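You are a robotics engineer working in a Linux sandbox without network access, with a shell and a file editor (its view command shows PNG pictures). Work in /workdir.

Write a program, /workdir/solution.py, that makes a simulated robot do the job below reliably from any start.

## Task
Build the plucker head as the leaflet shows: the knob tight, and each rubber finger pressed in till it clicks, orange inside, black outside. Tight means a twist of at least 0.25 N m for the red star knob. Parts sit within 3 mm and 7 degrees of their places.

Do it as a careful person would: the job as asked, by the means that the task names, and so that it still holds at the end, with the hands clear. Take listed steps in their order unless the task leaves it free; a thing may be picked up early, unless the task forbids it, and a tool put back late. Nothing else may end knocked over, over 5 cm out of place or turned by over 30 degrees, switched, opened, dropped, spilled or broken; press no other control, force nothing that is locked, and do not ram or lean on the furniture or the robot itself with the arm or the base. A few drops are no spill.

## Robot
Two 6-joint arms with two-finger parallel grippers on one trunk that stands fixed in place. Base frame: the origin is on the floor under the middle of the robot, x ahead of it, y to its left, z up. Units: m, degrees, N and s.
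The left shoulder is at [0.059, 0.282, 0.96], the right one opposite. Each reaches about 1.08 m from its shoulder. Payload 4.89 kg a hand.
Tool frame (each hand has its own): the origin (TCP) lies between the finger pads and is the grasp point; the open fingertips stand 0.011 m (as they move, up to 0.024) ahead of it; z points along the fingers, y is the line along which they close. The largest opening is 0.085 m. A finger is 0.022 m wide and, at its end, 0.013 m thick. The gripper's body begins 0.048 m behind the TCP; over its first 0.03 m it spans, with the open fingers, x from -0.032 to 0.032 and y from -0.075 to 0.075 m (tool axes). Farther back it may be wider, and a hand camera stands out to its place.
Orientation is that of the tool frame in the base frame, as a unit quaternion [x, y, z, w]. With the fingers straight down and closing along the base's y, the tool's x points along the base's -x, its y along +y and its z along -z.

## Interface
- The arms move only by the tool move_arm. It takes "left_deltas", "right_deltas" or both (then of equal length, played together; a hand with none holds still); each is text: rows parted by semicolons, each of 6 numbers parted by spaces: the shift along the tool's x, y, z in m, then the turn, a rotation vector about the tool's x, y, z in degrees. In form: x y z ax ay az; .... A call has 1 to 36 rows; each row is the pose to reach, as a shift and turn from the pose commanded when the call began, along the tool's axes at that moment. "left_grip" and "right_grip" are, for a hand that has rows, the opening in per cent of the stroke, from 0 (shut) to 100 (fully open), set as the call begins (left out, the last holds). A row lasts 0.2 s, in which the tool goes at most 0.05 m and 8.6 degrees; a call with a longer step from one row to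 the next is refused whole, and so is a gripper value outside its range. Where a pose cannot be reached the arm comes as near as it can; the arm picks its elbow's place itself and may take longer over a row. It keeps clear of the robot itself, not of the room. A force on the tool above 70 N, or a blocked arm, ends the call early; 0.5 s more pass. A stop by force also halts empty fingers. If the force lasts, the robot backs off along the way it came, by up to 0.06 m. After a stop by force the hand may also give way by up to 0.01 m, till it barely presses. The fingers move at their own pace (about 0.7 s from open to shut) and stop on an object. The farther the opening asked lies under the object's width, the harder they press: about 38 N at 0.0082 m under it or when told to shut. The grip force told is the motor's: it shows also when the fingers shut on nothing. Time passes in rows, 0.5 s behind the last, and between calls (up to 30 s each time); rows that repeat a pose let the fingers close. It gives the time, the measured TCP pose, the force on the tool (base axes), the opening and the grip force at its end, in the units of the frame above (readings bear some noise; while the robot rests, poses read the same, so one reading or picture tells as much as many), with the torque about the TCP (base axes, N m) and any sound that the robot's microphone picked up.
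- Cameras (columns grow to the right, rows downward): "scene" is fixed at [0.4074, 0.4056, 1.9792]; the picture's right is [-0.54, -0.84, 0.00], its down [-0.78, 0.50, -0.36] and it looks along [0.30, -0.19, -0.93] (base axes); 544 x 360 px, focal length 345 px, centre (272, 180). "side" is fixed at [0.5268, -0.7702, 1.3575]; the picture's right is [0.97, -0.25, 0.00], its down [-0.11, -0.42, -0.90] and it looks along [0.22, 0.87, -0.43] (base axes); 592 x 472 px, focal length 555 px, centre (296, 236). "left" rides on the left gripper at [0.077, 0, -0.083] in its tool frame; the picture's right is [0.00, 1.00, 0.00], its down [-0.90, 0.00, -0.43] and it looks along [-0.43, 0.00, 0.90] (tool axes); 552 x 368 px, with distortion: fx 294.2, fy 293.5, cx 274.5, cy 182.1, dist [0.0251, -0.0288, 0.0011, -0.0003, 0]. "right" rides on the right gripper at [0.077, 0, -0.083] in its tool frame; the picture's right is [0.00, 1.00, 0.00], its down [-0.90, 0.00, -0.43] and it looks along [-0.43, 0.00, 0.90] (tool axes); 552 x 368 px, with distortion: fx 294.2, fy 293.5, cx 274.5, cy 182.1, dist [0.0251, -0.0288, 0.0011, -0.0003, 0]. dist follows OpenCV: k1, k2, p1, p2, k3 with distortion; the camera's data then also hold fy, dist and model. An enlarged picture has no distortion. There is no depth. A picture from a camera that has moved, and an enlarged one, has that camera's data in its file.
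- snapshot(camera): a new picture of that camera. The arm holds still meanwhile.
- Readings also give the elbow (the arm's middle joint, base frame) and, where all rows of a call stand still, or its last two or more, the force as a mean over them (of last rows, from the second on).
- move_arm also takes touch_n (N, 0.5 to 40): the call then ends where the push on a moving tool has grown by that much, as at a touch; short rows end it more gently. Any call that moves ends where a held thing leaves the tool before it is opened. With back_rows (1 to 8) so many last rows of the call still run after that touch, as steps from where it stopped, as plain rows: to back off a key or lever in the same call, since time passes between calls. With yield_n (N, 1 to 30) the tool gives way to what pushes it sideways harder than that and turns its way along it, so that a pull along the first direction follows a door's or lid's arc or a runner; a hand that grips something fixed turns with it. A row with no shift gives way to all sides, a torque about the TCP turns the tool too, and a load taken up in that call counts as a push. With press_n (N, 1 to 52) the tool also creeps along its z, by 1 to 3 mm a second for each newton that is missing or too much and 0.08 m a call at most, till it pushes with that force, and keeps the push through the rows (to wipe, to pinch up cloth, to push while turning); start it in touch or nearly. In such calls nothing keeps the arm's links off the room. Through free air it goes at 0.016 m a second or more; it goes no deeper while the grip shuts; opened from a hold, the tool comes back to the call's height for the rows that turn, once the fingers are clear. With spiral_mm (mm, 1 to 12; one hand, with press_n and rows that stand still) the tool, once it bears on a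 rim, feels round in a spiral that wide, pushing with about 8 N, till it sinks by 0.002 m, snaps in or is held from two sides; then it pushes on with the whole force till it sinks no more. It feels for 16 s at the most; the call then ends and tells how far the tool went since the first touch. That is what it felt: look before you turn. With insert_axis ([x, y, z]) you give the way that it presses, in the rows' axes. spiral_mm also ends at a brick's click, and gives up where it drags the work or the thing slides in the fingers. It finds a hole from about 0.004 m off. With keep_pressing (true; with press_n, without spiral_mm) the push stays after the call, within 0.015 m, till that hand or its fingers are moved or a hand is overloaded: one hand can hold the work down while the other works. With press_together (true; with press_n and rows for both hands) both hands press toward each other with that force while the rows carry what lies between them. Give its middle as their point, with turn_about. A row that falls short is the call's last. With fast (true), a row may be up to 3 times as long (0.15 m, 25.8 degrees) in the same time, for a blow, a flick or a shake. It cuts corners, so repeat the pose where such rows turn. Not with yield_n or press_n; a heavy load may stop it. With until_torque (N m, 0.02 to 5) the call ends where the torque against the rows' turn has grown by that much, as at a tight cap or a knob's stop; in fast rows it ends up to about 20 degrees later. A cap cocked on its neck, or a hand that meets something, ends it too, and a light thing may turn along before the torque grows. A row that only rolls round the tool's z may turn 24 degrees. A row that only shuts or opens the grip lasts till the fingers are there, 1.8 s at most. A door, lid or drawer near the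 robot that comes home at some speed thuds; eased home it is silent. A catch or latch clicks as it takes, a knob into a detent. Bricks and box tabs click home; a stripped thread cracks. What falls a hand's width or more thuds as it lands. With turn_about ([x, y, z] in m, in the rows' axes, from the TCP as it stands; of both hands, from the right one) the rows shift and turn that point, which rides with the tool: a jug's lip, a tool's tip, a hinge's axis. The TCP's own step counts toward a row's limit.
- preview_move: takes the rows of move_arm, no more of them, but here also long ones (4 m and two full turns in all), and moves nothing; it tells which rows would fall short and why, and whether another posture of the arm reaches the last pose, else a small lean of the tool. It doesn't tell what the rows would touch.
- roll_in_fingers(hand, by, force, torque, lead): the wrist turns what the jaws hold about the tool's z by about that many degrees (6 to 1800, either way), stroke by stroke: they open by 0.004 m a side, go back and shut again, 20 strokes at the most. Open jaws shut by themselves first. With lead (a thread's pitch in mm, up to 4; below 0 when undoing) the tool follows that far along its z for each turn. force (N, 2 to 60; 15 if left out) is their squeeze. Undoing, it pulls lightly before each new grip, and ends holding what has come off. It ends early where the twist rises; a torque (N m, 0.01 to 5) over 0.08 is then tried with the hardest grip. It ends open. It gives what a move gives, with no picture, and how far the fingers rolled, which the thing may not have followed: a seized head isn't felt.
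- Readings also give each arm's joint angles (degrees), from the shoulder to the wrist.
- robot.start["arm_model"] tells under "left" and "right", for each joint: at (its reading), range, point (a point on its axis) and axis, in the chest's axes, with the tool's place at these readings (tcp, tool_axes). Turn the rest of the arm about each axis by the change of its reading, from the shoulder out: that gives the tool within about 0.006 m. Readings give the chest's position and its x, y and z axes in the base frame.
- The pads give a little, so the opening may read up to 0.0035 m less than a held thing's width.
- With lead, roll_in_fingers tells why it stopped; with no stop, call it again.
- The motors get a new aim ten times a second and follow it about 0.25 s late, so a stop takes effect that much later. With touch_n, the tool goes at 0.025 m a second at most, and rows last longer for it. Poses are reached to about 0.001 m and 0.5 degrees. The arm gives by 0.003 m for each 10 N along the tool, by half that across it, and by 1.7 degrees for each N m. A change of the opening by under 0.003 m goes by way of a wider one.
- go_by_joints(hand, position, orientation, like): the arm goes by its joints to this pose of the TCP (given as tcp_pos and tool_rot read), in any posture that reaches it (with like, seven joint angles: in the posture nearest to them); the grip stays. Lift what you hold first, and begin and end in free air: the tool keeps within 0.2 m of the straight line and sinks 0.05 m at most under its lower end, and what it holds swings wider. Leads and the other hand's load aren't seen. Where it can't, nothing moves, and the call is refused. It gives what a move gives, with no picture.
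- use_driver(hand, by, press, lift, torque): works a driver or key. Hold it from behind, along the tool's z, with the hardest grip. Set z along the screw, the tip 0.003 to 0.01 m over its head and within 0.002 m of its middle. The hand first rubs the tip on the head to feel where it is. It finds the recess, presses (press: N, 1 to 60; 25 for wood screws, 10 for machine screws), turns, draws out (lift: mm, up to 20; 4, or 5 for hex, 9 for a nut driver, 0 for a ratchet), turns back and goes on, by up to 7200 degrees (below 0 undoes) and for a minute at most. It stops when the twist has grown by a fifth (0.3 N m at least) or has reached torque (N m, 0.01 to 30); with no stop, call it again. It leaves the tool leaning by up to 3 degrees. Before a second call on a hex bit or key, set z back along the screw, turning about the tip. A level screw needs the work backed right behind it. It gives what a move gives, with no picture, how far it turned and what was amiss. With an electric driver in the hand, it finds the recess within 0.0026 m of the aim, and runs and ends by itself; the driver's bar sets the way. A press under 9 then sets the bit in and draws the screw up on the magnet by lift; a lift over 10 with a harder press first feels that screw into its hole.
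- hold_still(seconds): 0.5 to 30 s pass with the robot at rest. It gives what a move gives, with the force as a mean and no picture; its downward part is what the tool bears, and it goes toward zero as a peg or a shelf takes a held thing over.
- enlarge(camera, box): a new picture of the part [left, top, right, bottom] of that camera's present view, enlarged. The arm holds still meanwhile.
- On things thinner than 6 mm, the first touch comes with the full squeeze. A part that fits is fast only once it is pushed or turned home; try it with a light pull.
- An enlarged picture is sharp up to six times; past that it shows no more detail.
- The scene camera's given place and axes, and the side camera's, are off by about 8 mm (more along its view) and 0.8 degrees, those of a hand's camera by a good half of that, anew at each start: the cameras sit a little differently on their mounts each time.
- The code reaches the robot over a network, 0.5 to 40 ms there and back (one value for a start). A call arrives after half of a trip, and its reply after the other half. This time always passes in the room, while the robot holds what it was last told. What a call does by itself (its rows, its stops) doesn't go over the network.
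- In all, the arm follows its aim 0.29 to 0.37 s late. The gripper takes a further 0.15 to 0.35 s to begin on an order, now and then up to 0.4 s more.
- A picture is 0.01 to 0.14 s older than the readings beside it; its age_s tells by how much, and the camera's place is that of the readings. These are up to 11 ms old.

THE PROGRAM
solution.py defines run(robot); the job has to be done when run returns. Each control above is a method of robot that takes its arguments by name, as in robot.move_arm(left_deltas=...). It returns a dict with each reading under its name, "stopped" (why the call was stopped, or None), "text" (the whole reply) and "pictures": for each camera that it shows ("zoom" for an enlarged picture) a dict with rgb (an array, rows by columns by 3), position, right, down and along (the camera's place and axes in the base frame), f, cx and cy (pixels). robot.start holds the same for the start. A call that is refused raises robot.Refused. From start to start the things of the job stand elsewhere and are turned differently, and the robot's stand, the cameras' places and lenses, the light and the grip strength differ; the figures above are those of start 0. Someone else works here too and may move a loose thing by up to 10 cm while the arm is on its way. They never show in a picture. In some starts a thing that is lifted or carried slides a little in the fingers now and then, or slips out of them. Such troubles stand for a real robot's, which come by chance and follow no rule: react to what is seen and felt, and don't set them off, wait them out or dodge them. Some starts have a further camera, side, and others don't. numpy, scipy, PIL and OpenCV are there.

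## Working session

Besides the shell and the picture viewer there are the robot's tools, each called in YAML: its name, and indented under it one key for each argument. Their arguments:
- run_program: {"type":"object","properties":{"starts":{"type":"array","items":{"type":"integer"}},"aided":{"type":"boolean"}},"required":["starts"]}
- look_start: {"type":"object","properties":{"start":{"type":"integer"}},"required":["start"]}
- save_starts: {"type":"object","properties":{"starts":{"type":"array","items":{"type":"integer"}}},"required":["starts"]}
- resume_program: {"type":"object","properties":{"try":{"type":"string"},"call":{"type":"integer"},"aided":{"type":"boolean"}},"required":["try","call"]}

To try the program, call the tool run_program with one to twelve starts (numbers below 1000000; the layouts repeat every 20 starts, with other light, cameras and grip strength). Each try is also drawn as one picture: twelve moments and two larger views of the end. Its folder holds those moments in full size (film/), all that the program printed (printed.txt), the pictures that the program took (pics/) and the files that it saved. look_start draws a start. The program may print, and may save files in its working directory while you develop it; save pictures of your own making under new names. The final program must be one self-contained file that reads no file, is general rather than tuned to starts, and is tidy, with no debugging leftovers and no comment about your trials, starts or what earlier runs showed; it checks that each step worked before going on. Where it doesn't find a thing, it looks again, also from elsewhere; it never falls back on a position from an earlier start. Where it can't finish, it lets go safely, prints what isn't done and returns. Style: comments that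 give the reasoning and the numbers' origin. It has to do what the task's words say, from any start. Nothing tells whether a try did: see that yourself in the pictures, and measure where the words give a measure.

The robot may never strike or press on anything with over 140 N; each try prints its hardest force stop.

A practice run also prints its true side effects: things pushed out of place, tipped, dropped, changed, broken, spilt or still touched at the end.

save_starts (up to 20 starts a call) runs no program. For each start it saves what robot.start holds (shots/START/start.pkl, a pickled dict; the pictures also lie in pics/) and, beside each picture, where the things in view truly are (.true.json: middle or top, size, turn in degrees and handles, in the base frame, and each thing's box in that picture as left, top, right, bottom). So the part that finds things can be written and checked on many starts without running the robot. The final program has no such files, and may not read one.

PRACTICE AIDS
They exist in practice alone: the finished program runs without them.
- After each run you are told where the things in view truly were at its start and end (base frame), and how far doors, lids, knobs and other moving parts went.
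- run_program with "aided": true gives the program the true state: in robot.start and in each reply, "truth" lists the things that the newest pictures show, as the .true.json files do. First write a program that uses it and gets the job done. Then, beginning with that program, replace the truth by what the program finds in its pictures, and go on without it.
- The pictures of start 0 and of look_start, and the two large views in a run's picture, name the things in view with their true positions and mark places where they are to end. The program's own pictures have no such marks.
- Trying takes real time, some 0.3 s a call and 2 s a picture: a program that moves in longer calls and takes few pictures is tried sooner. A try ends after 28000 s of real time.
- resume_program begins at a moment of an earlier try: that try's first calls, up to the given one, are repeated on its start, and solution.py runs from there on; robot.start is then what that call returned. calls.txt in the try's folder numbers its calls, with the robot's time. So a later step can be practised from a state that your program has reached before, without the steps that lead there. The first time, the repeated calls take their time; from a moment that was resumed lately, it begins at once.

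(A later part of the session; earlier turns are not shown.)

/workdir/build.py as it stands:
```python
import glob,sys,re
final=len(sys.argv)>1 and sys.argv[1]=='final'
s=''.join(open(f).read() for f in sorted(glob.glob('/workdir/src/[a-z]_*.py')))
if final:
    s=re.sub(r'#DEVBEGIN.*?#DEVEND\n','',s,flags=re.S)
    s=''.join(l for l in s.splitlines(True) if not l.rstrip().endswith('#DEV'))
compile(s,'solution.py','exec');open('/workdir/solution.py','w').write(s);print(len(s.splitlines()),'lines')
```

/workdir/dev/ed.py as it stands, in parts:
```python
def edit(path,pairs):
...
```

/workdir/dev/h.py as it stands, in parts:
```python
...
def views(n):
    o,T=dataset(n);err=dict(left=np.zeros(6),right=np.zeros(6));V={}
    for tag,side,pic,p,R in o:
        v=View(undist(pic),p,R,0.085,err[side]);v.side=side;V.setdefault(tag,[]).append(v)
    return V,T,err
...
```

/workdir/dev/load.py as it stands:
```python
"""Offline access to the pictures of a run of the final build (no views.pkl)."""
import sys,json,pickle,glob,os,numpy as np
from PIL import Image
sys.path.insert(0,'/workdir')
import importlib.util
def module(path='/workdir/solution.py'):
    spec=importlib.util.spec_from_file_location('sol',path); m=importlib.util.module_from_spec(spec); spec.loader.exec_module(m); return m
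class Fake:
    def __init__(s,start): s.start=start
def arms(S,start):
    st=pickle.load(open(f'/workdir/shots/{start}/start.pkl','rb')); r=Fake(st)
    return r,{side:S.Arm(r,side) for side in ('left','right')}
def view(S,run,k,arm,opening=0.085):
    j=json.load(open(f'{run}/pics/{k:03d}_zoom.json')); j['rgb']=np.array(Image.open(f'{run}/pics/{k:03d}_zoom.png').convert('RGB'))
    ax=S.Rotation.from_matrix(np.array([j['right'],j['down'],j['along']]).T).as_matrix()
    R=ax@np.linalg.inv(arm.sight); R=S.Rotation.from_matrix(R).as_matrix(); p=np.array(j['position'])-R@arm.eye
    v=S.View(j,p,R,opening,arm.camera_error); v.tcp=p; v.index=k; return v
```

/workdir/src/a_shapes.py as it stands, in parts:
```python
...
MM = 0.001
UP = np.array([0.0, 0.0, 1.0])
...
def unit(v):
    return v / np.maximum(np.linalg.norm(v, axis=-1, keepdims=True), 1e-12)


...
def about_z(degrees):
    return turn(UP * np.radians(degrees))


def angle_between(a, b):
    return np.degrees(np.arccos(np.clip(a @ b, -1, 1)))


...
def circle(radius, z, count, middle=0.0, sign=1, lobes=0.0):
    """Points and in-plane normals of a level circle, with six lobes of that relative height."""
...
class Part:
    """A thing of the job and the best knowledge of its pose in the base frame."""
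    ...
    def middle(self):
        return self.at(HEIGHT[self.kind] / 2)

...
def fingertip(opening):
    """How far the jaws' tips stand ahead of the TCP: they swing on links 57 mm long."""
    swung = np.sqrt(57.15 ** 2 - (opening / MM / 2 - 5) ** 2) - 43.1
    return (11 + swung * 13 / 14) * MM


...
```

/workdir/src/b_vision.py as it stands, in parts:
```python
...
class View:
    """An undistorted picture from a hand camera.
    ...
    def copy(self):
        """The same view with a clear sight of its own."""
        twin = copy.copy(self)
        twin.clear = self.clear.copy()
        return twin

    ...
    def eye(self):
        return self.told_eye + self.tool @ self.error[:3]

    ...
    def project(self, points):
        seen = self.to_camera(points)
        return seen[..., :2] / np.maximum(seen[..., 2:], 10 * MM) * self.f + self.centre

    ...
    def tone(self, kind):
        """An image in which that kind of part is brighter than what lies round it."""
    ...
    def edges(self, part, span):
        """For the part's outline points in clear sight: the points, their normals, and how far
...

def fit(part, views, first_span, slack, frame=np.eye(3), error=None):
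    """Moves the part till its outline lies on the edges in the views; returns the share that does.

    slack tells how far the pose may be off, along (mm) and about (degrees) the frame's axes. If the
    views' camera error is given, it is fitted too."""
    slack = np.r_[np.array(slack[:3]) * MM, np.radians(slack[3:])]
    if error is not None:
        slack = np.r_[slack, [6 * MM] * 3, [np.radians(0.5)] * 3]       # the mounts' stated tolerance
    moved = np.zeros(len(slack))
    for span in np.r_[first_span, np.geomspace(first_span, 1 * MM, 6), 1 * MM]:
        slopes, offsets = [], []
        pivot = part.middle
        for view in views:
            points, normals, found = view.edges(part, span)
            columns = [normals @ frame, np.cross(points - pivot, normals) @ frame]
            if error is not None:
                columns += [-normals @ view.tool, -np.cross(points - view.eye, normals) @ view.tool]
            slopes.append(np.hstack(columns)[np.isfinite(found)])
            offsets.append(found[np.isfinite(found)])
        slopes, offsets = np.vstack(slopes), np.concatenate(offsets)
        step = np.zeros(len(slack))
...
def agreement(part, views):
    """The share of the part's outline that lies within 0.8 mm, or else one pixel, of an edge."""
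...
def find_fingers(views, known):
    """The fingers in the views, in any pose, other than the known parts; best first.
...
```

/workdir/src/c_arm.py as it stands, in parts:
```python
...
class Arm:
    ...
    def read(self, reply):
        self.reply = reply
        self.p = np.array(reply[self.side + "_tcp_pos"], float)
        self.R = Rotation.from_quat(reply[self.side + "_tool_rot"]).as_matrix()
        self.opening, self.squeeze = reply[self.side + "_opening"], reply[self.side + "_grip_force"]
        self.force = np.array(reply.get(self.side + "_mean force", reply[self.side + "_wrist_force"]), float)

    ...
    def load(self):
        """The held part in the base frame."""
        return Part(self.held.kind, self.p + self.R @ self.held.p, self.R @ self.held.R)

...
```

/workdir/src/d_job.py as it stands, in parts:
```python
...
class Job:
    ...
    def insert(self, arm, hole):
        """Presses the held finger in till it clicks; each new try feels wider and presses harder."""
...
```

View /workdir/pics/a.png

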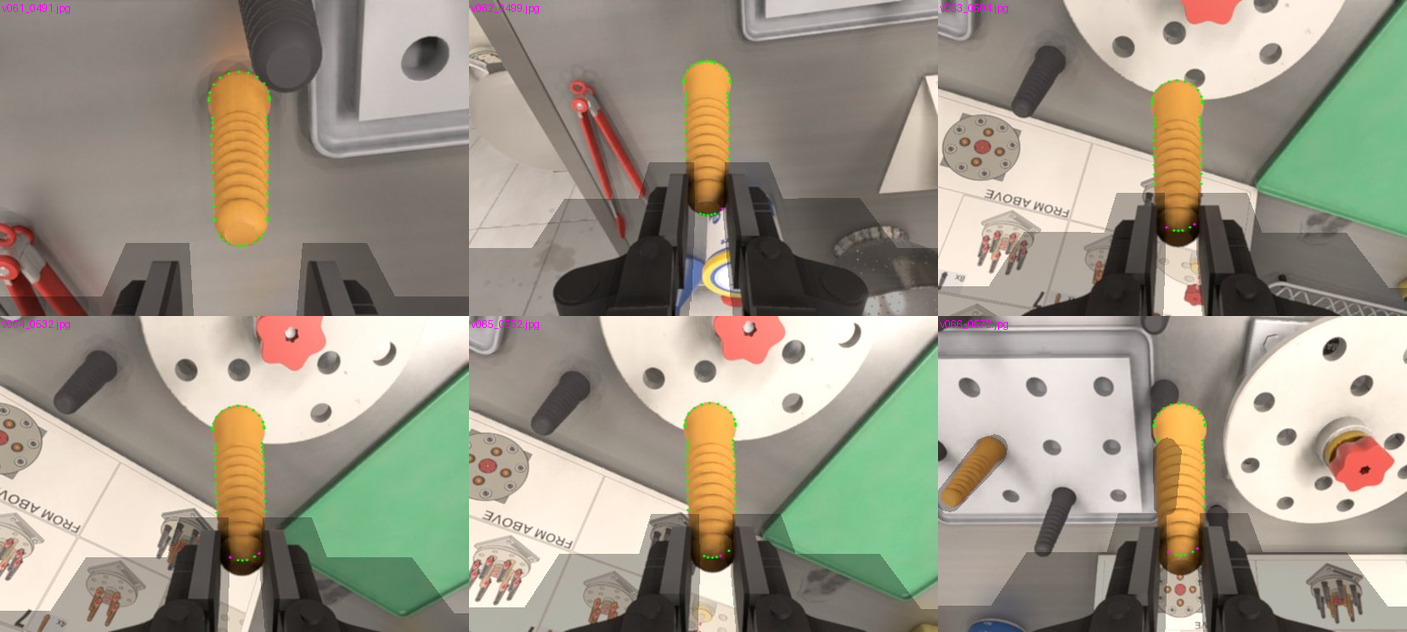

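```bash
cd /workdir && ls -d runs/*/views.pkl | wc -l && ls -d runs/*/views.pkl | cut -c6-8 | uniq -c | tr '\n' ' '; nproc; cat > /tmp/w/mk.py <<'EOF'
import sys,glob,pickle,os,re,numpy as np
out=[]
for f in sorted(glob.glob('/workdir/runs/*/views.pkl')):
    d=os.path.dirname(f)
    if int(os.path.basename(d)[:3])<25: continue
    try: V=pickle.load(open(f,'rb'))
    except Exception as e: continue
    pics=sorted(glob.glob(d+'/pics/*_zoom.png'),key=lambda p:int(os.path.basename(p).split('_')[0]))
    if len(pics)!=len(V): print('skip',d,len(pics),len(V)); continue
    chain={}
    for k,(v,p) in enumerate(zip(V,pics)):
        side,meta,tcp,R,op,err,held,t=v
        if held and held[0] in('orange','black'):
            if side not in chain: chain[side]=[]; out.append(chain[side])
            chain[side].append(dict(run=os.path.basename(d),k=k,pic=p,meta=meta,tcp=tcp,R=R,op=op,err=err,held=held,t=t))
        else: chain.pop(side,None)
print(len(out),sum(map(len,out)))
pickle.dump(out,open('/tmp/w/chains.pkl','wb'))
EOF
python3 /tmp/w/mk.py
```

```text
105
      1 014       4 015       3 016       6 017       6 019       1 024       4 034       6 035       6 036       8 037       8 038       4 040       4 041      12 042       6 043       8 045       6 046       3 047       8 048       1 051 2
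skip /workdir/runs/034_start17 0 182
skip /workdir/runs/034_start19 0 99
skip /workdir/runs/034_start59 0 98
skip /workdir/runs/034_start77 0 218
skip /workdir/runs/035_start17 0 133
skip /workdir/runs/035_start19 0 158
skip /workdir/runs/035_start60 0 95
skip /workdir/runs/035_start72 0 102
skip /workdir/runs/035_start74 0 103
skip /workdir/runs/035_start77 0 105
skip /workdir/runs/036_start19 0 119
skip /workdir/runs/036_start37 0 105
skip /workdir/runs/036_start39 0 98
skip /workdir/runs/036_start59 0 117
skip /workdir/runs/036_start66 0 95
skip /workdir/runs/036_start79 0 129
skip /workdir/runs/037_start0 0 109
skip /workdir/runs/037_start11 0 109
skip /workdir/runs/037_start14 0 319
skip /workdir/runs/037_start16 0 134
skip /workdir/runs/037_start18 0 223
skip /workdir/runs/037_start3 0 253
skip /workdir/runs/037_start5 0 166
skip /workdir/runs/037_start8 0 159
skip /workdir/runs/038_start1 0 270
skip /workdir/runs/038_start12 0 138
skip /workdir/runs/038_start14 0 171
skip /workdir/runs/038_start18 0 329
skip /workdir/runs/038_start19 0 211
skip /workdir/runs/038_start3 0 187
skip /workdir/runs/038_start6 0 246
skip /workdir/runs/038_start9 0 148
skip /workdir/runs/040_start1 0 43
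skip /workdir/runs/040_start10 0 43
skip /workdir/runs/040_start17 0 43
skip /workdir/runs/040_start5 0 43
skip /workdir/runs/041_start1 0 43
skip /workdir/runs/041_start10 0 43
skip /workdir/runs/041_start13 0 43
skip /workdir/runs/041_start7 0 43
skip /workdir/runs/042_start100 0 149
skip /workdir/runs/042_start102 0 102
skip /workdir/runs/042_start104 0 118
skip /workdir/runs/042_start105 0 106
skip /workdir/runs/042_start107 0 107
skip /workdir/runs/042_start108 0 99
skip /workdir/runs/042_start110 0 130
skip /workdir/runs/042_start111 0 260
skip /workdir/runs/042_start113 0 102
skip /workdir/runs/042_start115 0 114
skip /workdir/runs/042_start116 0 106
skip /workdir/runs/042_start117 0 120
180 374
```

```bash
cd /workdir && df -h /workdir | tail -1; du -sh runs; python3 - <<'EOF'
import sys
sys.path.insert(0,'dev'); from ed import edit
edit('src/b_vision.py',[
('def fit(part, views, first_span, slack, frame=np.eye(3), error=None):','def fit(part, views, first_span, slack, frame=np.eye(3), hinge=None, error=None):'),
('''    slack tells how far the pose may be off, along (mm) and about (degrees) the frame's axes. If the
    views' camera error is given, it is fitted too."""''','''    slack tells how far the pose may be off, along (mm) and about (degrees) the frame's axes; these
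    pass through the hinge, or else the part's middle. If the views' camera error is given, it is
    fitted too."""'''),
('        pivot = part.middle\n','        pivot = part.middle if hinge is None else hinge\n')])
EOF
python3 build.py; cd /tmp/w; cat > ih.py <<'EOF'
import sys; sys.path.insert(0,'/workdir/dev')
from load import *
import cv2
S=module(); MM=1e-3; UP=S.UP
chains=pickle.load(open('/tmp/w/chains.pkl','rb'))
def mk(e):
    j=dict(e['meta']); j['rgb']=np.array(Image.open(e['pic']).convert('RGB'))
    return S.View(j,e['tcp'],e['R'],e['op'],e['err'].copy())
def load(e,h): return S.Part(h.kind,e['tcp']+e['R']@h.p,e['R']@h.R)
def take(e,p): return S.Part(p.kind,(p.p-e['tcp'])@e['R'],e['R'].T@p.R)
def old(e,view,part):
    searches=[(0,3*MM,(2,0.7,2,1.5,4,4))]+[(d*MM,7*MM,(6,1,8,2,12,12)) for d in (0,8,16,24,32,-8,-16)]
    best=max(S.agreement(part,[view]),0.4); res=part
    for drop,span,slack in searches:
        if best>0.8: break
        g=S.Part(part.kind,part.p-drop*UP,part.R)
        share=S.fit(g,[view],span,slack,frame=e['R'])
        merit=share-0.03-0.003*np.linalg.norm(g.p-part.p)/MM-0.01*S.angle_between(g.axis,part.axis)
        if merit>best: best,res=merit,g
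    return res
def shade(view):
    r,g,b=cv2.split(view.rgb)
    view.images['orange']=60*(np.log((r+g)/2+10)-2*np.log(b+10))
def rel(view):
    r,g,b=cv2.split(view.rgb)
    view.images['orange']=np.minimum(r-b,1.7*(g-b))*150/((r+g+b)/3+25)
def new(e,view,part,s1=(1,0.7,2,1.5,3,3),s2=(1.5,1,8,2,12,12)):
    y=e['R'][:,1]; level=S.unit(np.cross(y,UP)); frame=np.array([level,y,np.cross(level,y)]).T
    hinge=e['tcp']+e['R'][:,2]*(S.fingertip(e['op'])-8*MM)
    searches=[(0,3*MM,s1)]+[(d*MM,7*MM,s2) for d in (0,8,16,24,32,-8,-16)]
    best=max(S.agreement(part,[view]),0.4); res=part
    for drop,span,slack in searches:
        if best>0.8: break
        g=S.Part(part.kind,part.p-drop*UP,part.R)
        share=S.fit(g,[view],span,slack,frame=frame,hinge=hinge)
        merit=share-0.03-0.003*np.linalg.norm(g.p-part.p)/MM-0.01*S.angle_between(g.axis,part.axis)
        if merit>best: best,res=merit,g
    return res
def runall(f,tone=None,kinds=('orange','black')):
    rows=[]
    for c in chains:
        if c[0]['held'][0] not in kinds: continue
        h=S.Part(*c[0]['held'])
        for n,e in enumerate(c):
            v=mk(e)
            if tone: tone(v)
            p=load(e,h); a0=S.agreement(p,[v]); q=f(e,v,p); h=take(e,q)
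            rows.append(dict(run=e['run'],k=e['k'],n=n,kind=h.kind,op=e['op'],dop=e['op']-c[max(n-1,0)]['op'],a0=a0,a=S.agreement(q,[v]),d=(q.p-p.p)@e['R']*1e3,dz=(q.p-p.p)[2]*1e3,ang=S.angle_between(p.axis,q.axis),tilt0=p.tilt,tilt=q.tilt,e=e,q=q))
    return rows
def summary(name,rows):
    for kind in ('orange','black'):
        R=[r for r in rows if r['kind']==kind]
        if not R: continue
        top=[r for r in R if r['tilt0']<15]
        print(name,kind,len(R),'share p5/25/50',np.percentile([r['a'] for r in R],[1,5,25,50]).round(2),'changed',sum(r['ang']>0.01 for r in top),'of',len(top),'ang>2',sum(r['ang']>2 for r in top),'tilt>2',sum(r['tilt']>2 for r in top),'tilt>3',sum(r['tilt']>3 for r in top))
def big(rows):
    for r in rows:
        if r['ang']>2 or np.linalg.norm(r['d'])>3 or r['a']<0.6: print('  ',r['run'],r['k'],r['n'],r['kind'],'op %.1f dop %.1f a %.2f->%.2f'%(r['op']*1e3,r['dop']*1e3,r['a0'],r['a']),r['d'].round(1),'ang %.1f tilt %.1f->%.1f'%(r['ang'],r['tilt0'],r['tilt']))
if __name__=='__main__':
    for name,f,t,k in (('old',old,None,('orange','black')),('new',new,None,('orange','black')),('new shade',new,shade,('orange',)),('new rel',new,rel,('orange',))):
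        rows=runall(f,t,k); summary(name,rows); big(rows)
EOF
time python3 ih.py
```

```text
/dev/vda        252G  3.7G   78G   5% /
2.3G	runs
1740 lines
old orange 110 share p5/25/50 [0.63 0.74 0.81 0.84] changed 65 of 107 ang>2 6 tilt>2 9 tilt>3 4
old black 264 share p5/25/50 [0.62 0.76 0.82 0.84] changed 117 of 237 ang>2 16 tilt>2 16 tilt>3 7
   043_start11 92 0 black op 18.3 dop 0.0 a 0.37->0.90 [-0.5 -2.6  0.4] ang 2.5 tilt 0.7->2.8
   043_start11 96 1 black op 22.6 dop 0.0 a 0.39->0.62 [0.5 0.9 1.5] ang 2.9 tilt 55.1->52.3
   043_start11 121 2 black op 18.2 dop 0.0 a 0.45->0.88 [ 2.4 -0.6 -1.5] ang 2.9 tilt 0.3->2.7
   043_start15 89 2 black op 18.2 dop -0.1 a 0.58->0.83 [-3.5 -0.3 -0. ] ang 2.9 tilt 0.3->3.2
   043_start15 97 3 black op 18.1 dop 0.0 a 0.42->0.83 [-5.2 -1.5 -1.3] ang 4.6 tilt 0.4->4.2
   043_start15 98 4 black op 18.3 dop 0.2 a 0.10->0.76 [-8.8 -0.9 -3.6] ang 7.9 tilt 0.3->8.2
   043_start4 91 0 black op 18.3 dop 0.0 a 0.21->0.81 [-2.2  2.2  0.8] ang 1.8 tilt 41.0->39.9
   043_start4 109 3 black op 18.6 dop 0.0 a 0.13->0.84 [ 2.2 -2.6 -1.5] ang 2.9 tilt 0.4->2.7
   043_start4 110 4 black op 18.6 dop 0.0 a 0.35->0.78 [-5.1 -0.5 -1. ] ang 3.3 tilt 0.7->3.9
   043_start8 84 0 orange op 17.9 dop 0.0 a 0.73->0.82 [-0.9 -0.9  3.1] ang 1.3 tilt 0.1->1.4
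   043_start8 130 1 black op 17.9 dop 0.0 a 0.61->0.81 [ 2.3 -0.2 -8.5] ang 4.6 tilt 0.2->4.5
   046_start179 25 0 black op 18.5 dop 0.0 a 0.58->0.85 [-0.6  1.5 -0.2] ang 2.1 tilt 0.4->1.9
   046_start59 25 0 black op 18.4 dop 0.0 a 0.62->0.85 [-0.5 -1.5  0.6] ang 2.0 tilt 0.4->1.9
   048_start301 65 0 orange op 17.5 dop 0.0 a 0.42->0.87 [ 0.6 -0.8  5.9] ang 1.2 tilt 0.3->1.5
   048_start301 76 2 black op 18.2 dop 0.0 a 0.20->0.89 [ 1.7 -2.3 -1.8] ang 3.0 tilt 0.1->3.1
   048_start301 81 0 black op 17.5 dop 0.0 a 0.11->0.87 [0.5 1.3 6.1] ang 0.8 tilt 0.5->0.6
   048_start301 84 0 black op 18.1 dop 0.0 a 0.57->0.82 [-0.3  0.2  3.6] ang 0.3 tilt 0.1->0.4
   048_start303 92 0 black op 17.7 dop 0.0 a 0.23->0.89 [ 0.7 -0.7  4.1] ang 0.4 tilt 0.6->1.0
   048_start303 94 2 black op 18.1 dop 0.4 a 0.76->0.84 [ 1.7 -0.3 -3.3] ang 1.9 tilt 0.6->1.4
   048_start303 98 2 black op 18.3 dop 0.0 a 0.06->0.74 [ 2.8 -2.  -1.9] ang 2.7 tilt 3.2->1.5
   048_start306 70 0 orange op 18.1 dop 0.0 a 0.72->0.86 [-1.8  0.6  5.3] ang 3.8 tilt 0.9->4.7
   048_start306 71 1 orange op 18.1 dop 0.0 a 0.53->0.88 [ 1.8  0.9 -5.1] ang 2.9 tilt 0.1->2.9
   048_start306 104 1 black op 18.6 dop 0.0 a 0.64->0.83 [ 2.4 -0.2 -8.6] ang 4.1 tilt 0.2->3.9
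   048_start309 90 0 black op 17.5 dop 0.0 a 0.15->0.89 [3.7 1.5 6.3] ang 0.6 tilt 0.2->0.7
   048_start312 78 0 black op 17.3 dop 0.0 a 0.37->0.90 [6.9 0.5 7.7] ang 3.0 tilt 0.2->2.8
   048_start312 93 0 black op 16.4 dop 0.0 a 0.17->0.87 [ 3.6  1.5 17.5] ang 1.6 tilt 0.1->1.7
   048_start314 78 0 black op 18.1 dop 0.0 a 0.38->0.90 [2.  0.6 3.4] ang 1.0 tilt 0.4->1.4
   048_start314 96 0 black op 17.7 dop 0.0 a 0.40->0.87 [2.3 0.8 7.7] ang 1.0 tilt 0.3->1.2
   048_start318 66 0 orange op 18.6 dop 0.0 a 0.23->0.83 [-1.5 -1.   3.5] ang 4.1 tilt 0.6->4.6
   048_start318 68 2 orange op 18.6 dop 0.0 a 0.56->0.86 [ 1.8 -0.9 -5.6] ang 4.4 tilt 0.2->4.5
   048_start318 97 0 black op 17.9 dop 0.0 a 0.61->0.73 [ 0.9 -0.2 -5.6] ang 2.8 tilt 0.4->2.4
   048_start318 104 1 black op 18.3 dop 0.0 a 0.73->0.83 [ 1.5  0.1 -5.4] ang 2.4 tilt 0.2->2.3
   048_start319 109 1 orange op 17.6 dop -0.4 a 0.39->0.78 [ 0.3 -0.8  3.8] ang 0.5 tilt 0.0->0.4
   051_start321 62 0 orange op 16.3 dop 0.0 a 0.28->0.88 [ 7.8 -0.2 17.1] ang 2.4 tilt 0.7->1.7
   051_start321 63 1 orange op 16.3 dop 0.0 a 0.67->0.84 [-2.  -0.6  4.6] ang 5.6 tilt 0.4->5.2
   051_start321 64 2 orange op 16.3 dop 0.0 a 0.34->0.84 [-0.5 -1.7 -3.2] ang 1.2 tilt 0.1->1.2
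new orange 110 share p5/25/50 [0.61 0.75 0.81 0.84] changed 67 of 107 ang>2 6 tilt>2 8 tilt>3 7
new black 264 share p5/25/50 [0.61 0.76 0.82 0.84] changed 114 of 237 ang>2 10 tilt>2 9 tilt>3 4
   043_start11 92 0 black op 18.3 dop 0.0 a 0.37->0.90 [-0.5 -2.5  0.4] ang 2.2 tilt 0.7->2.5
   043_start11 96 1 black op 22.6 dop 0.0 a 0.39->0.58 [0.5 0.8 1.5] ang 3.1 tilt 55.1->52.1
   043_start11 121 2 black op 18.2 dop 0.0 a 0.45->0.88 [ 2.5 -0.6 -2.1] ang 2.4 tilt 0.3->2.1
   043_start15 89 2 black op 18.2 dop -0.1 a 0.58->0.83 [-3.5 -0.2  0.3] ang 2.5 tilt 0.2->2.6
   043_start15 97 3 black op 18.1 dop 0.0 a 0.44->0.83 [-5.5 -1.5 -0.4] ang 4.2 tilt 0.7->3.5
   043_start15 98 4 black op 18.3 dop 0.2 a 0.10->0.76 [-9.3 -1.  -2.3] ang 7.6 tilt 0.5->7.1
   043_start4 91 0 black op 18.3 dop 0.0 a 0.21->0.81 [-2.3  2.2  1.1] ang 1.8 tilt 41.0->39.8
   043_start4 109 3 black op 18.6 dop 0.0 a 0.13->0.81 [ 2.2 -2.6 -1.6] ang 2.7 tilt 0.4->2.4
   043_start4 110 4 black op 18.6 dop 0.0 a 0.39->0.81 [-5.  -0.5 -1.1] ang 3.3 tilt 0.7->4.0
   043_start8 130 1 black op 17.9 dop 0.0 a 0.61->0.77 [  7.8  -0.3 -13.9] ang 6.7 tilt 0.6->7.3
   048_start301 65 0 orange op 17.5 dop 0.0 a 0.42->0.87 [ 0.6 -0.8  5.8] ang 1.2 tilt 0.3->1.4
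   048_start301 76 2 black op 18.2 dop 0.0 a 0.20->0.89 [ 1.6 -2.2 -2.1] ang 2.4 tilt 0.1->2.5
   048_start301 81 0 black op 17.5 dop 0.0 a 0.11->0.85 [0.4 1.3 6.5] ang 0.6 tilt 0.5->0.3
   048_start301 84 0 black op 18.1 dop 0.0 a 0.57->0.82 [-0.3  0.2  3.1] ang 0.2 tilt 0.1->0.2
   048_start303 92 0 black op 17.7 dop 0.0 a 0.23->0.89 [ 0.8 -0.8  3.8] ang 0.5 tilt 0.6->1.1
   048_start303 98 2 black op 18.3 dop 0.0 a 0.08->0.75 [ 2.9 -2.  -2.2] ang 2.6 tilt 1.9->1.4
   048_start303 131 0 black op 18.4 dop 0.0 a 0.13->0.80 [ 1.  -1.4  2.6] ang 0.7 tilt 39.9->40.2
   048_start306 79 0 orange op 18.2 dop 0.0 a 0.74->0.84 [-2.8 -0.8  6.3] ang 3.1 tilt 0.5->3.6
   048_start306 80 1 orange op 18.2 dop 0.0 a 0.57->0.76 [ 2.9  0.9 -5.2] ang 3.5 tilt 3.3->0.4
   048_start306 101 1 black op 18.5 dop 0.0 a 0.47->0.56 [ 0.1  0.8 -0. ] ang 0.2 tilt 0.9->1.0
   048_start309 90 0 black op 17.5 dop 0.0 a 0.15->0.89 [3.7 1.5 6.3] ang 0.8 tilt 0.2->1.0
   048_start312 78 0 black op 17.3 dop 0.0 a 0.37->0.90 [6.8 0.6 7.3] ang 2.0 tilt 0.2->1.8
   048_start312 93 0 black op 16.4 dop 0.0 a 0.17->0.85 [ 3.7  1.5 16.8] ang 1.2 tilt 0.1->1.3
   048_start314 67 1 orange op 18.4 dop 0.0 a 0.43->0.87 [-0.4 -0.7  2.9] ang 1.6 tilt 1.4->0.2
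   048_start314 78 0 black op 18.1 dop 0.0 a 0.38->0.90 [2.  0.5 3.6] ang 0.7 tilt 0.4->1.0
   048_start314 96 0 black op 17.7 dop 0.0 a 0.40->0.89 [2.3 0.8 7.7] ang 0.9 tilt 0.3->1.2
   048_start318 66 0 orange op 18.6 dop 0.0 a 0.23->0.79 [-1.9 -1.2  5.6] ang 3.0 tilt 0.6->3.5
   048_start318 67 1 orange op 18.6 dop 0.0 a 0.67->0.86 [ 2.1  0.9 -5.7] ang 2.4 tilt 1.3->3.5
   048_start319 109 1 orange op 17.6 dop -0.4 a 0.44->0.78 [ 0.3 -0.6  3.6] ang 0.1 tilt 0.5->0.6
   051_start321 62 0 orange op 16.3 dop 0.0 a 0.28->0.87 [ 7.8 -0.3 16.7] ang 2.0 tilt 0.7->1.4
   051_start321 63 1 orange op 16.3 dop 0.0 a 0.74->0.84 [-1.8 -0.6  8.2] ang 3.2 tilt 0.1->3.1
new shade orange 110 share p5/25/50 [0.65 0.68 0.81 0.84] changed 68 of 107 ang>2 1 tilt>2 6 tilt>3 6
   048_start301 65 0 orange op 17.5 dop 0.0 a 0.40->0.87 [ 1.1 -0.6  5.9] ang 0.7 tilt 0.3->0.9
   051_start321 62 0 orange op 16.3 dop 0.0 a 0.23->0.89 [ 7.5 -0.4 17.2] ang 2.2 tilt 0.7->1.5
new rel orange 110 share p5/25/50 [0.61 0.72 0.83 0.84] changed 69 of 107 ang>2 1 tilt>2 6 tilt>3 6
   048_start301 65 0 orange op 17.5 dop 0.0 a 0.40->0.87 [ 0.9 -0.7  6. ] ang 1.0 tilt 0.3->1.2
   051_start321 62 0 orange op 16.3 dop 0.0 a 0.26->0.87 [ 8.  -0.2 16.7] ang 2.2 tilt 0.7->1.5
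real	0m52.570s
user	0m51.984s
sys	0m0.332s
```

```bash
cd /tmp/w; cat > ih2.py <<'EOF'
from ih import *
rows=runall(new,rel)
def draw(r):
    v=mk(r['e']); rel(v)
    im=(255*(v.rgb/255)**0.6*(0.7+0.3*v.clear[...,None])).astype(np.uint8).copy()
    P,N,d=v.edges(r['q'],0.0016)
    for u,x in zip(v.project(P),d): cv2.circle(im,tuple(np.rint(u*16).astype(int)),16,(0,255,0) if abs(x)<0.0008 else (255,0,255),-1,cv2.LINE_AA,4)
    im=im[30:340,176:376]; im=cv2.resize(im,None,fx=1.4,fy=1.4)
    cv2.putText(im,'%s %d'%(r['run'][4:],r['k']),(2,14),0,0.5,(255,255,0),1); return im
sel=[('043_start8',129),('043_start8',130),('048_start306',100),('048_start306',101),('048_start306',104),('048_start318',97),('048_start318',104),('043_start15',96),('043_start15',97),('051_start321',63)]
ims=[draw(r) for s in sel for r in rows if (r['run'],r['k'])==s]
ims+= [np.zeros_like(ims[0])]*(10-len(ims))
Image.fromarray(np.vstack([np.hstack(ims[:5]),np.hstack(ims[5:10])])).save('/workdir/pics/a.png')
EOF
python3 ih2.py
```

```text
(no output)
```

View /workdir/pics/a.png

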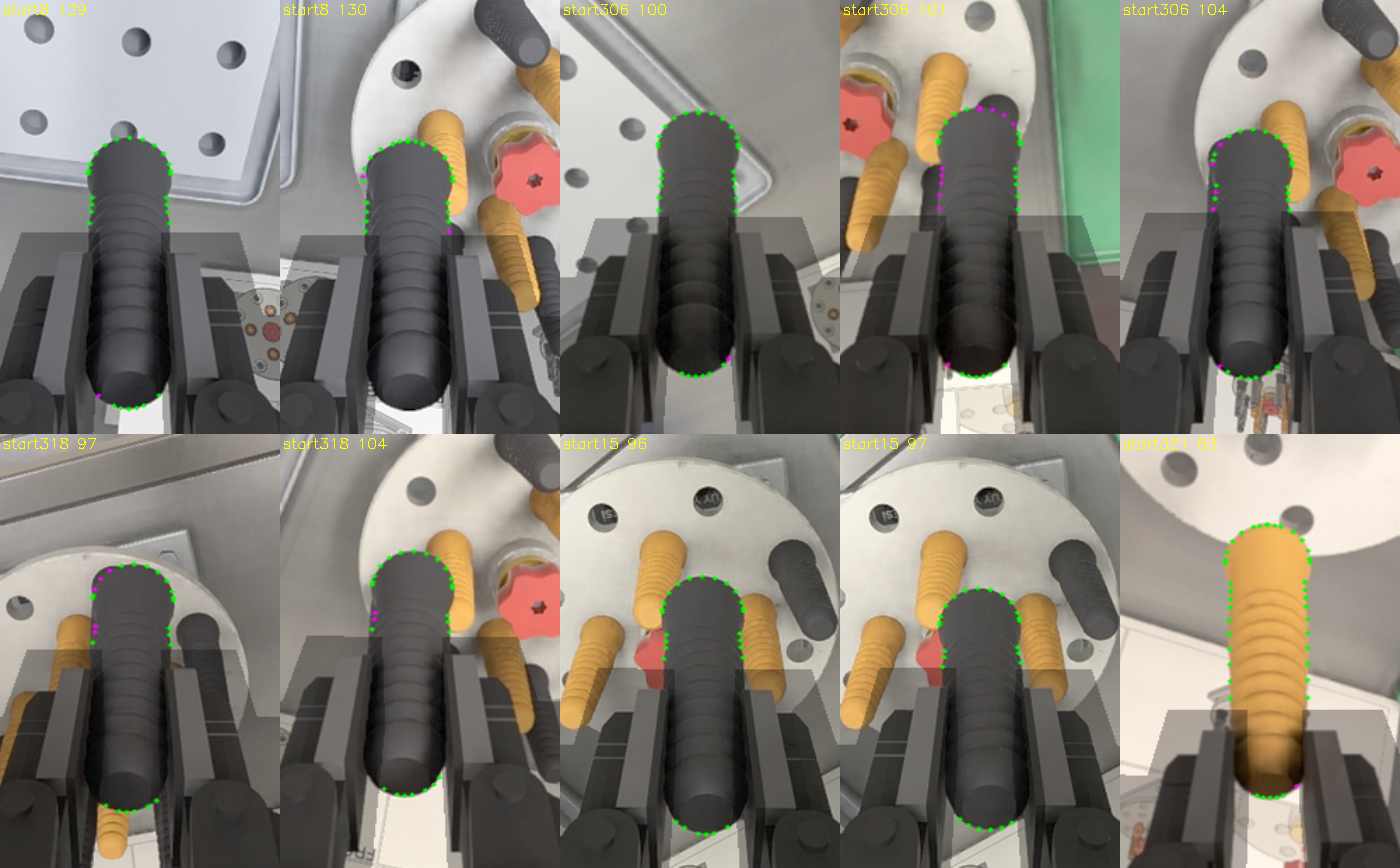

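```bash
cd /workdir; cat > dev/jumps.py <<'EOF'
import glob,re,sys,numpy as np
n=0;ins=0;fail=0
for f in sorted(glob.glob('runs/*/log.txt')):
    if int(f[5:8])<int(sys.argv[1]): continue
    cur=None;prevop=None;last=None
    for l in open(f):
        m=re.search(r'^\s*([\d.]+) in hand (orange|black) as is ([\d.]+) opening ([\d.]+)',l)
        if cur and not 'taken' in l:
            if cur[4] is not None and (np.linalg.norm(cur[4][:2])>2.5): print(f[5:-8],*cur[:4],cur[5],cur[6].round(1),cur[4].round(1),'op before',last)
            cur=None
        if m: cur=[m.group(1),m.group(2),m.group(3),m.group(4),None,None,None];n+=1
        m=re.search(r'taken (\S+) ([\d.]+) \[(.*?)\] \[(.*?)\]',l)
        if m and cur: cur[4]=np.array(m.group(4).split(),float);cur[5]=m.group(2);cur[6]=np.array(m.group(3).split(),float)
        m=re.search(r"(grip': 0.0\}|press_n).* o=([\d.]+)",l)
        if m: last=m.group(2)+('P' if 'press' in l else '')
        m=re.search(r'fed (orange|black) .*(True|False)',l)
        if m: ins+=1; fail+=m.group(2)=='False'; 
        if m and m.group(2)=='False': print('    no click',f[5:-8],l.strip()[:110])
print(n,'measures',ins,'presses',fail,'without click')
EOF
python3 dev/jumps.py 42
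```

```text
042_start104 744.3 black 0.43 17.90 0.85 [ 1.2  0.9 -4. ] [-0.5  2.5  3. ] op before 17.9
    no click 042_start107 694.3 fed black [865.8 110.  900.9] tilt 1.0 yaw 22.6 [-0.61 -1.55 10.75] False
    no click 042_start107 725.5 fed black [860.9 111.6 900. ] tilt 0.6 yaw 21.6 [-5.45  0.11  9.86] False
042_start113 599.5 orange 0.11 17.80 0.78 [ 4.2  0.3 -8.2] [-1.  -5.1  1.4] op before 17.7
042_start113 602.6 orange 0.56 17.80 0.86 [-3.5  0.1  4.4] [-0.   4.3  0. ] op before 17.7
042_start117 675.8 orange 0.50 18.40 0.82 [ 2.4 -0.1  0.1] [ 0.  -6.5 -0.1] op before 18.4
043_start11 712.0 black 0.39 22.60 0.62 [ 0.5  1.5 -1. ] [ 0.2 -2.5  1.8] op before 22.6
    no click 043_start11 984.9 fed black [877.8 206.6 900. ] tilt 0.3 yaw 53.0 [0.4  1.95 9.87] False
043_start11 989.9 black 0.45 18.20 0.88 [-2.5 -1.2  0.8] [ 0.4  2.9 -0.8] op before 18.2P
    no click 043_start15 737.4 fed black [865.4  93.3 900.8] tilt 0.4 yaw 49.8 [-1.41 -1.56 10.7 ] False
043_start15 741.9 black 0.58 18.20 0.83 [3.1 1.  1.3] [ 0.2 -2.9 -0.3] op before 18.2P
    no click 043_start15 841.8 fed black [739.9 156.3 902.1] tilt 1.1 yaw 44.2 [ 0.36 -0.9  11.77] False
    no click 043_start15 871.9 fed black [737.9 163.9 901.4] tilt 0.8 yaw 50.8 [-1.67  6.72 11.06] False
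043_start15 876.4 black 0.42 18.10 0.83 [ 3.2 -4.4  1.2] [ 1.2 -4.4  0.7] op before 18.1P
    no click 043_start15 901.2 fed black [737.5 166.7 900.9] tilt 0.8 yaw 50.7 [-2.08  9.46 10.56] False
043_start15 908.2 black 0.10 18.30 0.76 [ 9.1 -1.   2.6] [ 0.3 -7.9  1.5] op before 18.3P
    no click 043_start4 913.2 fed black [712.4 242.2 901.8] tilt 0.8 yaw 21.7 [-0.97 -0.55 11.45] False
    no click 043_start4 943.2 fed black [714.8 247.9 900.2] tilt 0.4 yaw 23.3 [1.38 5.17 9.83] False
043_start4 947.9 black 0.12 18.60 0.75 [-2.1 -2.5  0.9] [ 2.   2.5 -0.4] op before 18.6P
    no click 043_start4 973.2 fed black [708.4 242.8 898.9] tilt 0.7 yaw 23.1 [-4.98  0.05  8.49] False
043_start4 980.1 black 0.35 18.60 0.83 [4.9 0.  1.7] [ 0.6 -3.6  0. ] op before 18.6P
    no click 048_start301 634.2 fed black [803.7  99.4 900.3] tilt 0.7 yaw 22.7 [0.62 1.03 9.99] False
048_start301 638.9 black 0.20 18.20 0.89 [-0.4 -3.1  1.1] [ 0.8  2.5 -2.5] op before 18.2P
    no click 048_start303 781.6 fed black [770.   44.7 898.9] tilt 0.4 yaw 30.5 [2.1  1.43 8.26] False
048_start303 823.2 black 0.60 18.30 0.68 [ 0.8 -0.8 -4.6] [ 0.   3.3 -0.5] op before 18.3
    no click 048_start303 848.3 fed black [711.4  42.3 895.6] tilt 0.8 yaw 12.3 [2.19 0.17 5.17] False
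048_start303 1100.6 black 0.54 18.40 0.78 [ 2.   0.5 -1.6] [-0.2 -3.1  1.8] op before 18.4
048_start306 524.2 orange 0.72 18.10 0.86 [ 3.   1.4 -4.6] [-0.2 -3.7  1.5] op before 18.1
048_start306 527.6 orange 0.53 18.10 0.88 [-2.8 -1.   4.6] [-0.1  2.8  1.3] op before 18.1
048_start312 644.7 black 0.37 17.30 0.90 [ -2.2  -0.  -10.1] [0. 3. 0.] op before 17.9
048_start318 500.0 orange 0.23 18.60 0.83 [ 2.6 -0.4 -3. ] [ 0.  -4.1  0.3] op before 18.6
    no click 048_start318 527.2 fed orange [746.8 115.4 897. ] tilt 0.9 yaw 22.3 [0.33 0.63 6.11] False
048_start318 531.8 orange 0.56 18.60 0.86 [-1.6 -2.4  5.2] [ 0.4  4.2 -3.4] op before 18.6P
051_start321 504.3 orange 0.67 16.30 0.84 [ 3.3  0.6 -3.8] [ 0.  -5.6 -0.1] op before 18.1
    no click 051_start321 528.1 fed orange [774.   70.8 898.8] tilt 0.3 yaw 28.2 [-1.32  0.59  8.08] False
    no click 051_start321 548.1 fed orange [778.5  71.3 891.4] tilt 1.2 yaw 47.0 [3.22 1.14 0.66] False
    no click 051_start321 561.4 fed orange [777.2  68.9 890. ] tilt 1.4 yaw 39.1 [ 1.87 -1.22 -0.72] False
668 measures 296 presses 17 without click
```

```bash
cd /tmp/w; cat > ih3.py <<'EOF'
from ih import *
for name,f,t,k in (('old rel',old,rel,('orange',)),('new rel',new,rel,('orange',))):
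    rows=runall(f,t,k); summary(name,rows); big(rows)
    d=np.array([r['d'] for r in rows if r['n']>0 and r['tilt0']<15]); print('second measure changes rms',np.sqrt((d**2).mean(0)).round(2), 'ang',np.sqrt(np.mean([r['ang']**2 for r in rows if r['n']>0 and r['tilt0']<15])).round(2))
    d=np.array([r['d'] for r in rows if r['n']==0 and r['tilt0']<15 and np.linalg.norm(r['d'])<4]); print('first: mean',d.mean(0).round(2),'sd',d.std(0).round(2))
for name,f,t,k in (('old',old,None,('orange',)),('old',old,None,('black',)),('new',new,None,('black',))):
    rows=runall(f,t,k);print(name,k)
    d=np.array([r['d'] for r in rows if r['n']==1 and r['tilt0']<15]); print('second measure changes rms',np.sqrt((d**2).mean(0)).round(2), 'ang',np.sqrt(np.mean([r['ang']**2 for r in rows if r['n']==1 and r['tilt0']<15])).round(2))
    d=np.array([r['d'] for r in rows if r['n']==0 and r['tilt0']<15 and np.linalg.norm(r['d'])<4]); print('first: mean',d.mean(0).round(2),'sd',d.std(0).round(2))
EOF
python3 ih3.py
cat > fs.py <<'EOF'
# the finder on recorded surveys, with either tone for orange
from ih import *
import re,time
def views_of(d):
    V=pickle.load(open(d+'/views.pkl','rb')); pics=sorted(glob.glob(d+'/pics/*_zoom.png'),key=lambda p:int(os.path.basename(p).split('_')[0]))
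    return [dict(side=v[0],meta=v[1],tcp=v[2],R=v[3],op=v[4],err=v[5],held=v[6],t=v[7],pic=p) for v,p in zip(V,pics)]
if __name__=='__main__':
  for d in sorted(glob.glob('/workdir/runs/048*'))+['/workdir/runs/051_start321']:
    E=views_of(d); log=open(d+'/log.txt').read()
    t=float(re.search(r'([\d.]+) CHOICE',log).group(1))
    wide=[e for e in E if e['t']<=t+0.1 and abs(e['meta']['f']-E[0]['meta']['f'])<15][-12:]
    errs={s:[e for e in E if e['side']==s][-1]['err'] for s in('left','right')}
    hub=re.findall(r'inspect hub \[(.*?)\] tilt \S+ yaw (\S+)',log)[0]; hub=S.Part('hub',np.array(hub[0].split(),float)*MM,S.about_z(float(hub[1])))
    out=[]
    for tone in (None,rel):
        vs=[mk(dict(e,err=errs[e['side']])) for e in wide]
        if tone: [tone(v) for v in vs]
        S.FINGERS_=S.FINGERS
        F=[f for f in S.find_fingers(vs,[hub]) if f.kind=='orange']; F.sort(key=lambda f:f.p[1]); out.append(F)
    print(os.path.basename(d))
    for F in out: print('   ',' | '.join('%s t%.1f %.2f'%((f.p*1e3).round(1),f.tilt,f.share) for f in F))
EOF
python3 fs.py
```

```text
old rel orange 110 share p5/25/50 [0.66 0.74 0.83 0.84] changed 68 of 107 ang>2 5 tilt>2 12 tilt>3 6
   043_start8 106 1 orange op 18.4 dop 0.0 a 0.68->0.86 [-0.8 -0.6  3.7] ang 2.0 tilt 0.1->2.1
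   048_start301 65 0 orange op 17.5 dop 0.0 a 0.40->0.87 [ 0.9 -0.8  6.3] ang 1.0 tilt 0.3->1.2
   048_start303 84 1 orange op 18.1 dop 0.0 a 0.36->0.81 [ 2.1 -1.5 -5. ] ang 2.9 tilt 0.2->2.8
   048_start318 74 1 orange op 18.2 dop 0.0 a 0.67->0.85 [-0.4 -0.7  5.2] ang 3.0 tilt 1.8->2.6
   048_start319 103 1 orange op 22.2 dop 0.0 a 0.20->0.87 [-0.7 -2.1  2.8] ang 1.2 tilt 40.0->38.9
   048_start319 106 1 orange op 18.0 dop 0.0 a 0.23->0.81 [-1.9  1.3  4.8] ang 2.4 tilt 0.4->2.7
   048_start319 112 1 orange op 18.4 dop 0.0 a 0.18->0.71 [-0.6 -1.6  4.3] ang 2.0 tilt 0.3->1.8
   051_start321 62 0 orange op 16.3 dop 0.0 a 0.26->0.88 [ 8.  -0.1 17.2] ang 2.6 tilt 0.7->1.9
   051_start321 66 4 orange op 16.3 dop 0.0 a 0.38->0.86 [ 1.8  1.5 -5.2] ang 1.0 tilt 5.0->4.6
second measure changes rms [0.64 0.58 1.69] ang 0.93
first: mean [-0.04  0.01  0.51] sd [0.37 0.75 0.57]
new rel orange 110 share p5/25/50 [0.61 0.72 0.83 0.84] changed 69 of 107 ang>2 1 tilt>2 6 tilt>3 6
   048_start301 65 0 orange op 17.5 dop 0.0 a 0.40->0.87 [ 0.9 -0.7  6. ] ang 1.0 tilt 0.3->1.2
   051_start321 62 0 orange op 16.3 dop 0.0 a 0.26->0.87 [ 8.  -0.2 16.7] ang 2.2 tilt 0.7->1.5
second measure changes rms [0.48 0.6  0.8 ] ang 0.44
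first: mean [-0.06 -0.01  0.68] sd [0.36 0.74 0.53]
old ('orange',)
second measure changes rms [0.61 0.59 1.24] ang 1.12
first: mean [-0.15 -0.02  0.42] sd [0.38 0.72 0.79]
old ('black',)
second measure changes rms [0.48 0.49 1.28] ang 0.76
first: mean [-0.17  0.02  0.19] sd [0.34 0.81 0.65]
new ('black',)
second measure changes rms [0.8  0.49 1.32] ang 0.71
first: mean [-0.17  0.03  0.32] sd [0.35 0.8  0.59]
048_start301
    [ 835.5 -385.2  839.5] t0.5 0.76 | [ 723.1 -384.3  840. ] t0.5 0.91 | [ 763.1 -249.2  846.1] t1.0 0.80 | [772.3 -74.5 840.4] t0.6 0.86
    [ 834.9 -385.   839.4] t0.3 0.79 | [ 722.6 -384.   839.7] t0.3 0.91 | [ 762.8 -249.3  846.8] t0.8 0.85 | [772.1 -74.4 840.1] t0.3 0.86
048_start303
    [ 690.1 -531.6  839.8] t1.2 0.86 | [ 747.4 -474.   841.2] t1.9 0.79 | [ 762.1 -144.6  839.5] t0.7 0.53 | [ 862.8 -137.6  840.9] t1.6 0.61
    [ 690.2 -531.2  839.6] t1.1 0.86 | [ 746.9 -473.6  840.2] t1.1 0.77 | [ 760.9 -144.7  838.8] t1.4 0.54 | [ 861.5 -137.1  840.2] t0.4 0.59
048_start306
    [ 839.4 -411.6  839.3] t0.8 0.81 | [ 645.8 -392.   840.1] t0.2 0.78 | [847.9 -56.5 839.8] t1.4 0.82 | [666.5 -39.6 840. ] t0.0 0.75
    [ 838.8 -411.1  839.1] t0.3 0.87 | [ 645.8 -392.   838.3] t0.2 0.77 | [847.3 -56.3 838.8] t0.5 0.84 | [666.2 -39.6 839.7] t0.7 0.75
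048_start309
    [ 637.8 -335.8  839.5] t0.3 0.95 | [ 824.7 -309.4  846.9] t1.0 0.83 | [ 762.9 -249.1  846.4] t0.9 0.87 | [737.5 -62.7 840.1] t0.4 0.89
    [ 637.2 -335.1  839.1] t0.6 0.92 | [ 824.5 -309.3  847.3] t0.7 0.84 | [ 762.9 -249.1  846.3] t0.6 0.87 | [737.1 -62.8 839.6] t0.2 0.91
048_start312
    [ 802.6 -385.3  840.8] t0.8 0.87 | [ 704.5 -383.6  840.3] t0.5 0.92 | [698.6 -64.6 840.4] t0.4 0.87 | [625.5  66.1 840.6] t0.2 0.95
    [ 802.1 -385.1  840.6] t0.2 0.96 | [ 704.1 -383.4  839.7] t0.3 0.96 | [698.4 -64.4 840.5] t0.4 0.85 | [625.3  66.1 840.3] t0.2 0.91
048_start314
    [ 805.9 -331.3  840.2] t0.5 0.91 | [ 717.  -329.7  840. ] t0.5 0.92 | [ 630.1 -283.8  840.1] t0.1 0.91 | [677.2  96.5 840.5] t0.3 0.89
    [ 805.3 -330.8  839.9] t0.4 0.91 | [ 716.6 -329.5  839.4] t0.4 0.91 | [ 629.4 -283.4  840. ] t0.9 0.89 | [677.2  96.5 839.8] t0.3 0.92
048_start318
    [ 849.2 -398.6  840.7] t0.7 0.86 | [ 707.  -365.1  840. ] t0.2 0.90 | [ 646.1 -192.2  839.9] t0.4 0.81 | [825.6 -45.5 839.5] t0.6 0.81
    [ 848.4 -398.3  840.4] t0.3 0.93 | [ 706.8 -365.   839.7] t0.2 0.87 | [ 646.1 -192.3  839.6] t0.4 0.80 | [825.2 -45.5 839. ] t0.4 0.78
048_start319
    [ 847.1 -476.4  839.8] t0.5 0.84 | [ 735.6 -435.8  839.7] t0.4 0.91 | [ 643.8 -158.2  839.8] t0.3 0.79 | [634.8 -35.3 840.5] t0.3 0.89
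    [ 846.2 -475.7  839.7] t0.6 0.91 | [ 735.3 -435.6  838.9] t0.3 0.94 | [ 643.1 -158.7  840.1] t0.7 0.83 | [634.9 -35.2 839.4] t0.2 0.83
051_start321
    [ 836.1 -386.4  840.8] t0.7 0.77 | [ 723.9 -385.6  840.3] t0.4 0.92 | [ 763.9 -250.7  847.6] t1.6 0.80 | [772.7 -75.3 840.8] t0.4 0.86
    [ 835.4 -386.3  840.6] t0.1 0.80 | [ 723.2 -385.4  840.2] t0.3 0.91 | [ 764.  -250.8  848. ] t1.4 0.85 | [772.4 -75.3 840.1] t0.3 0.83
```

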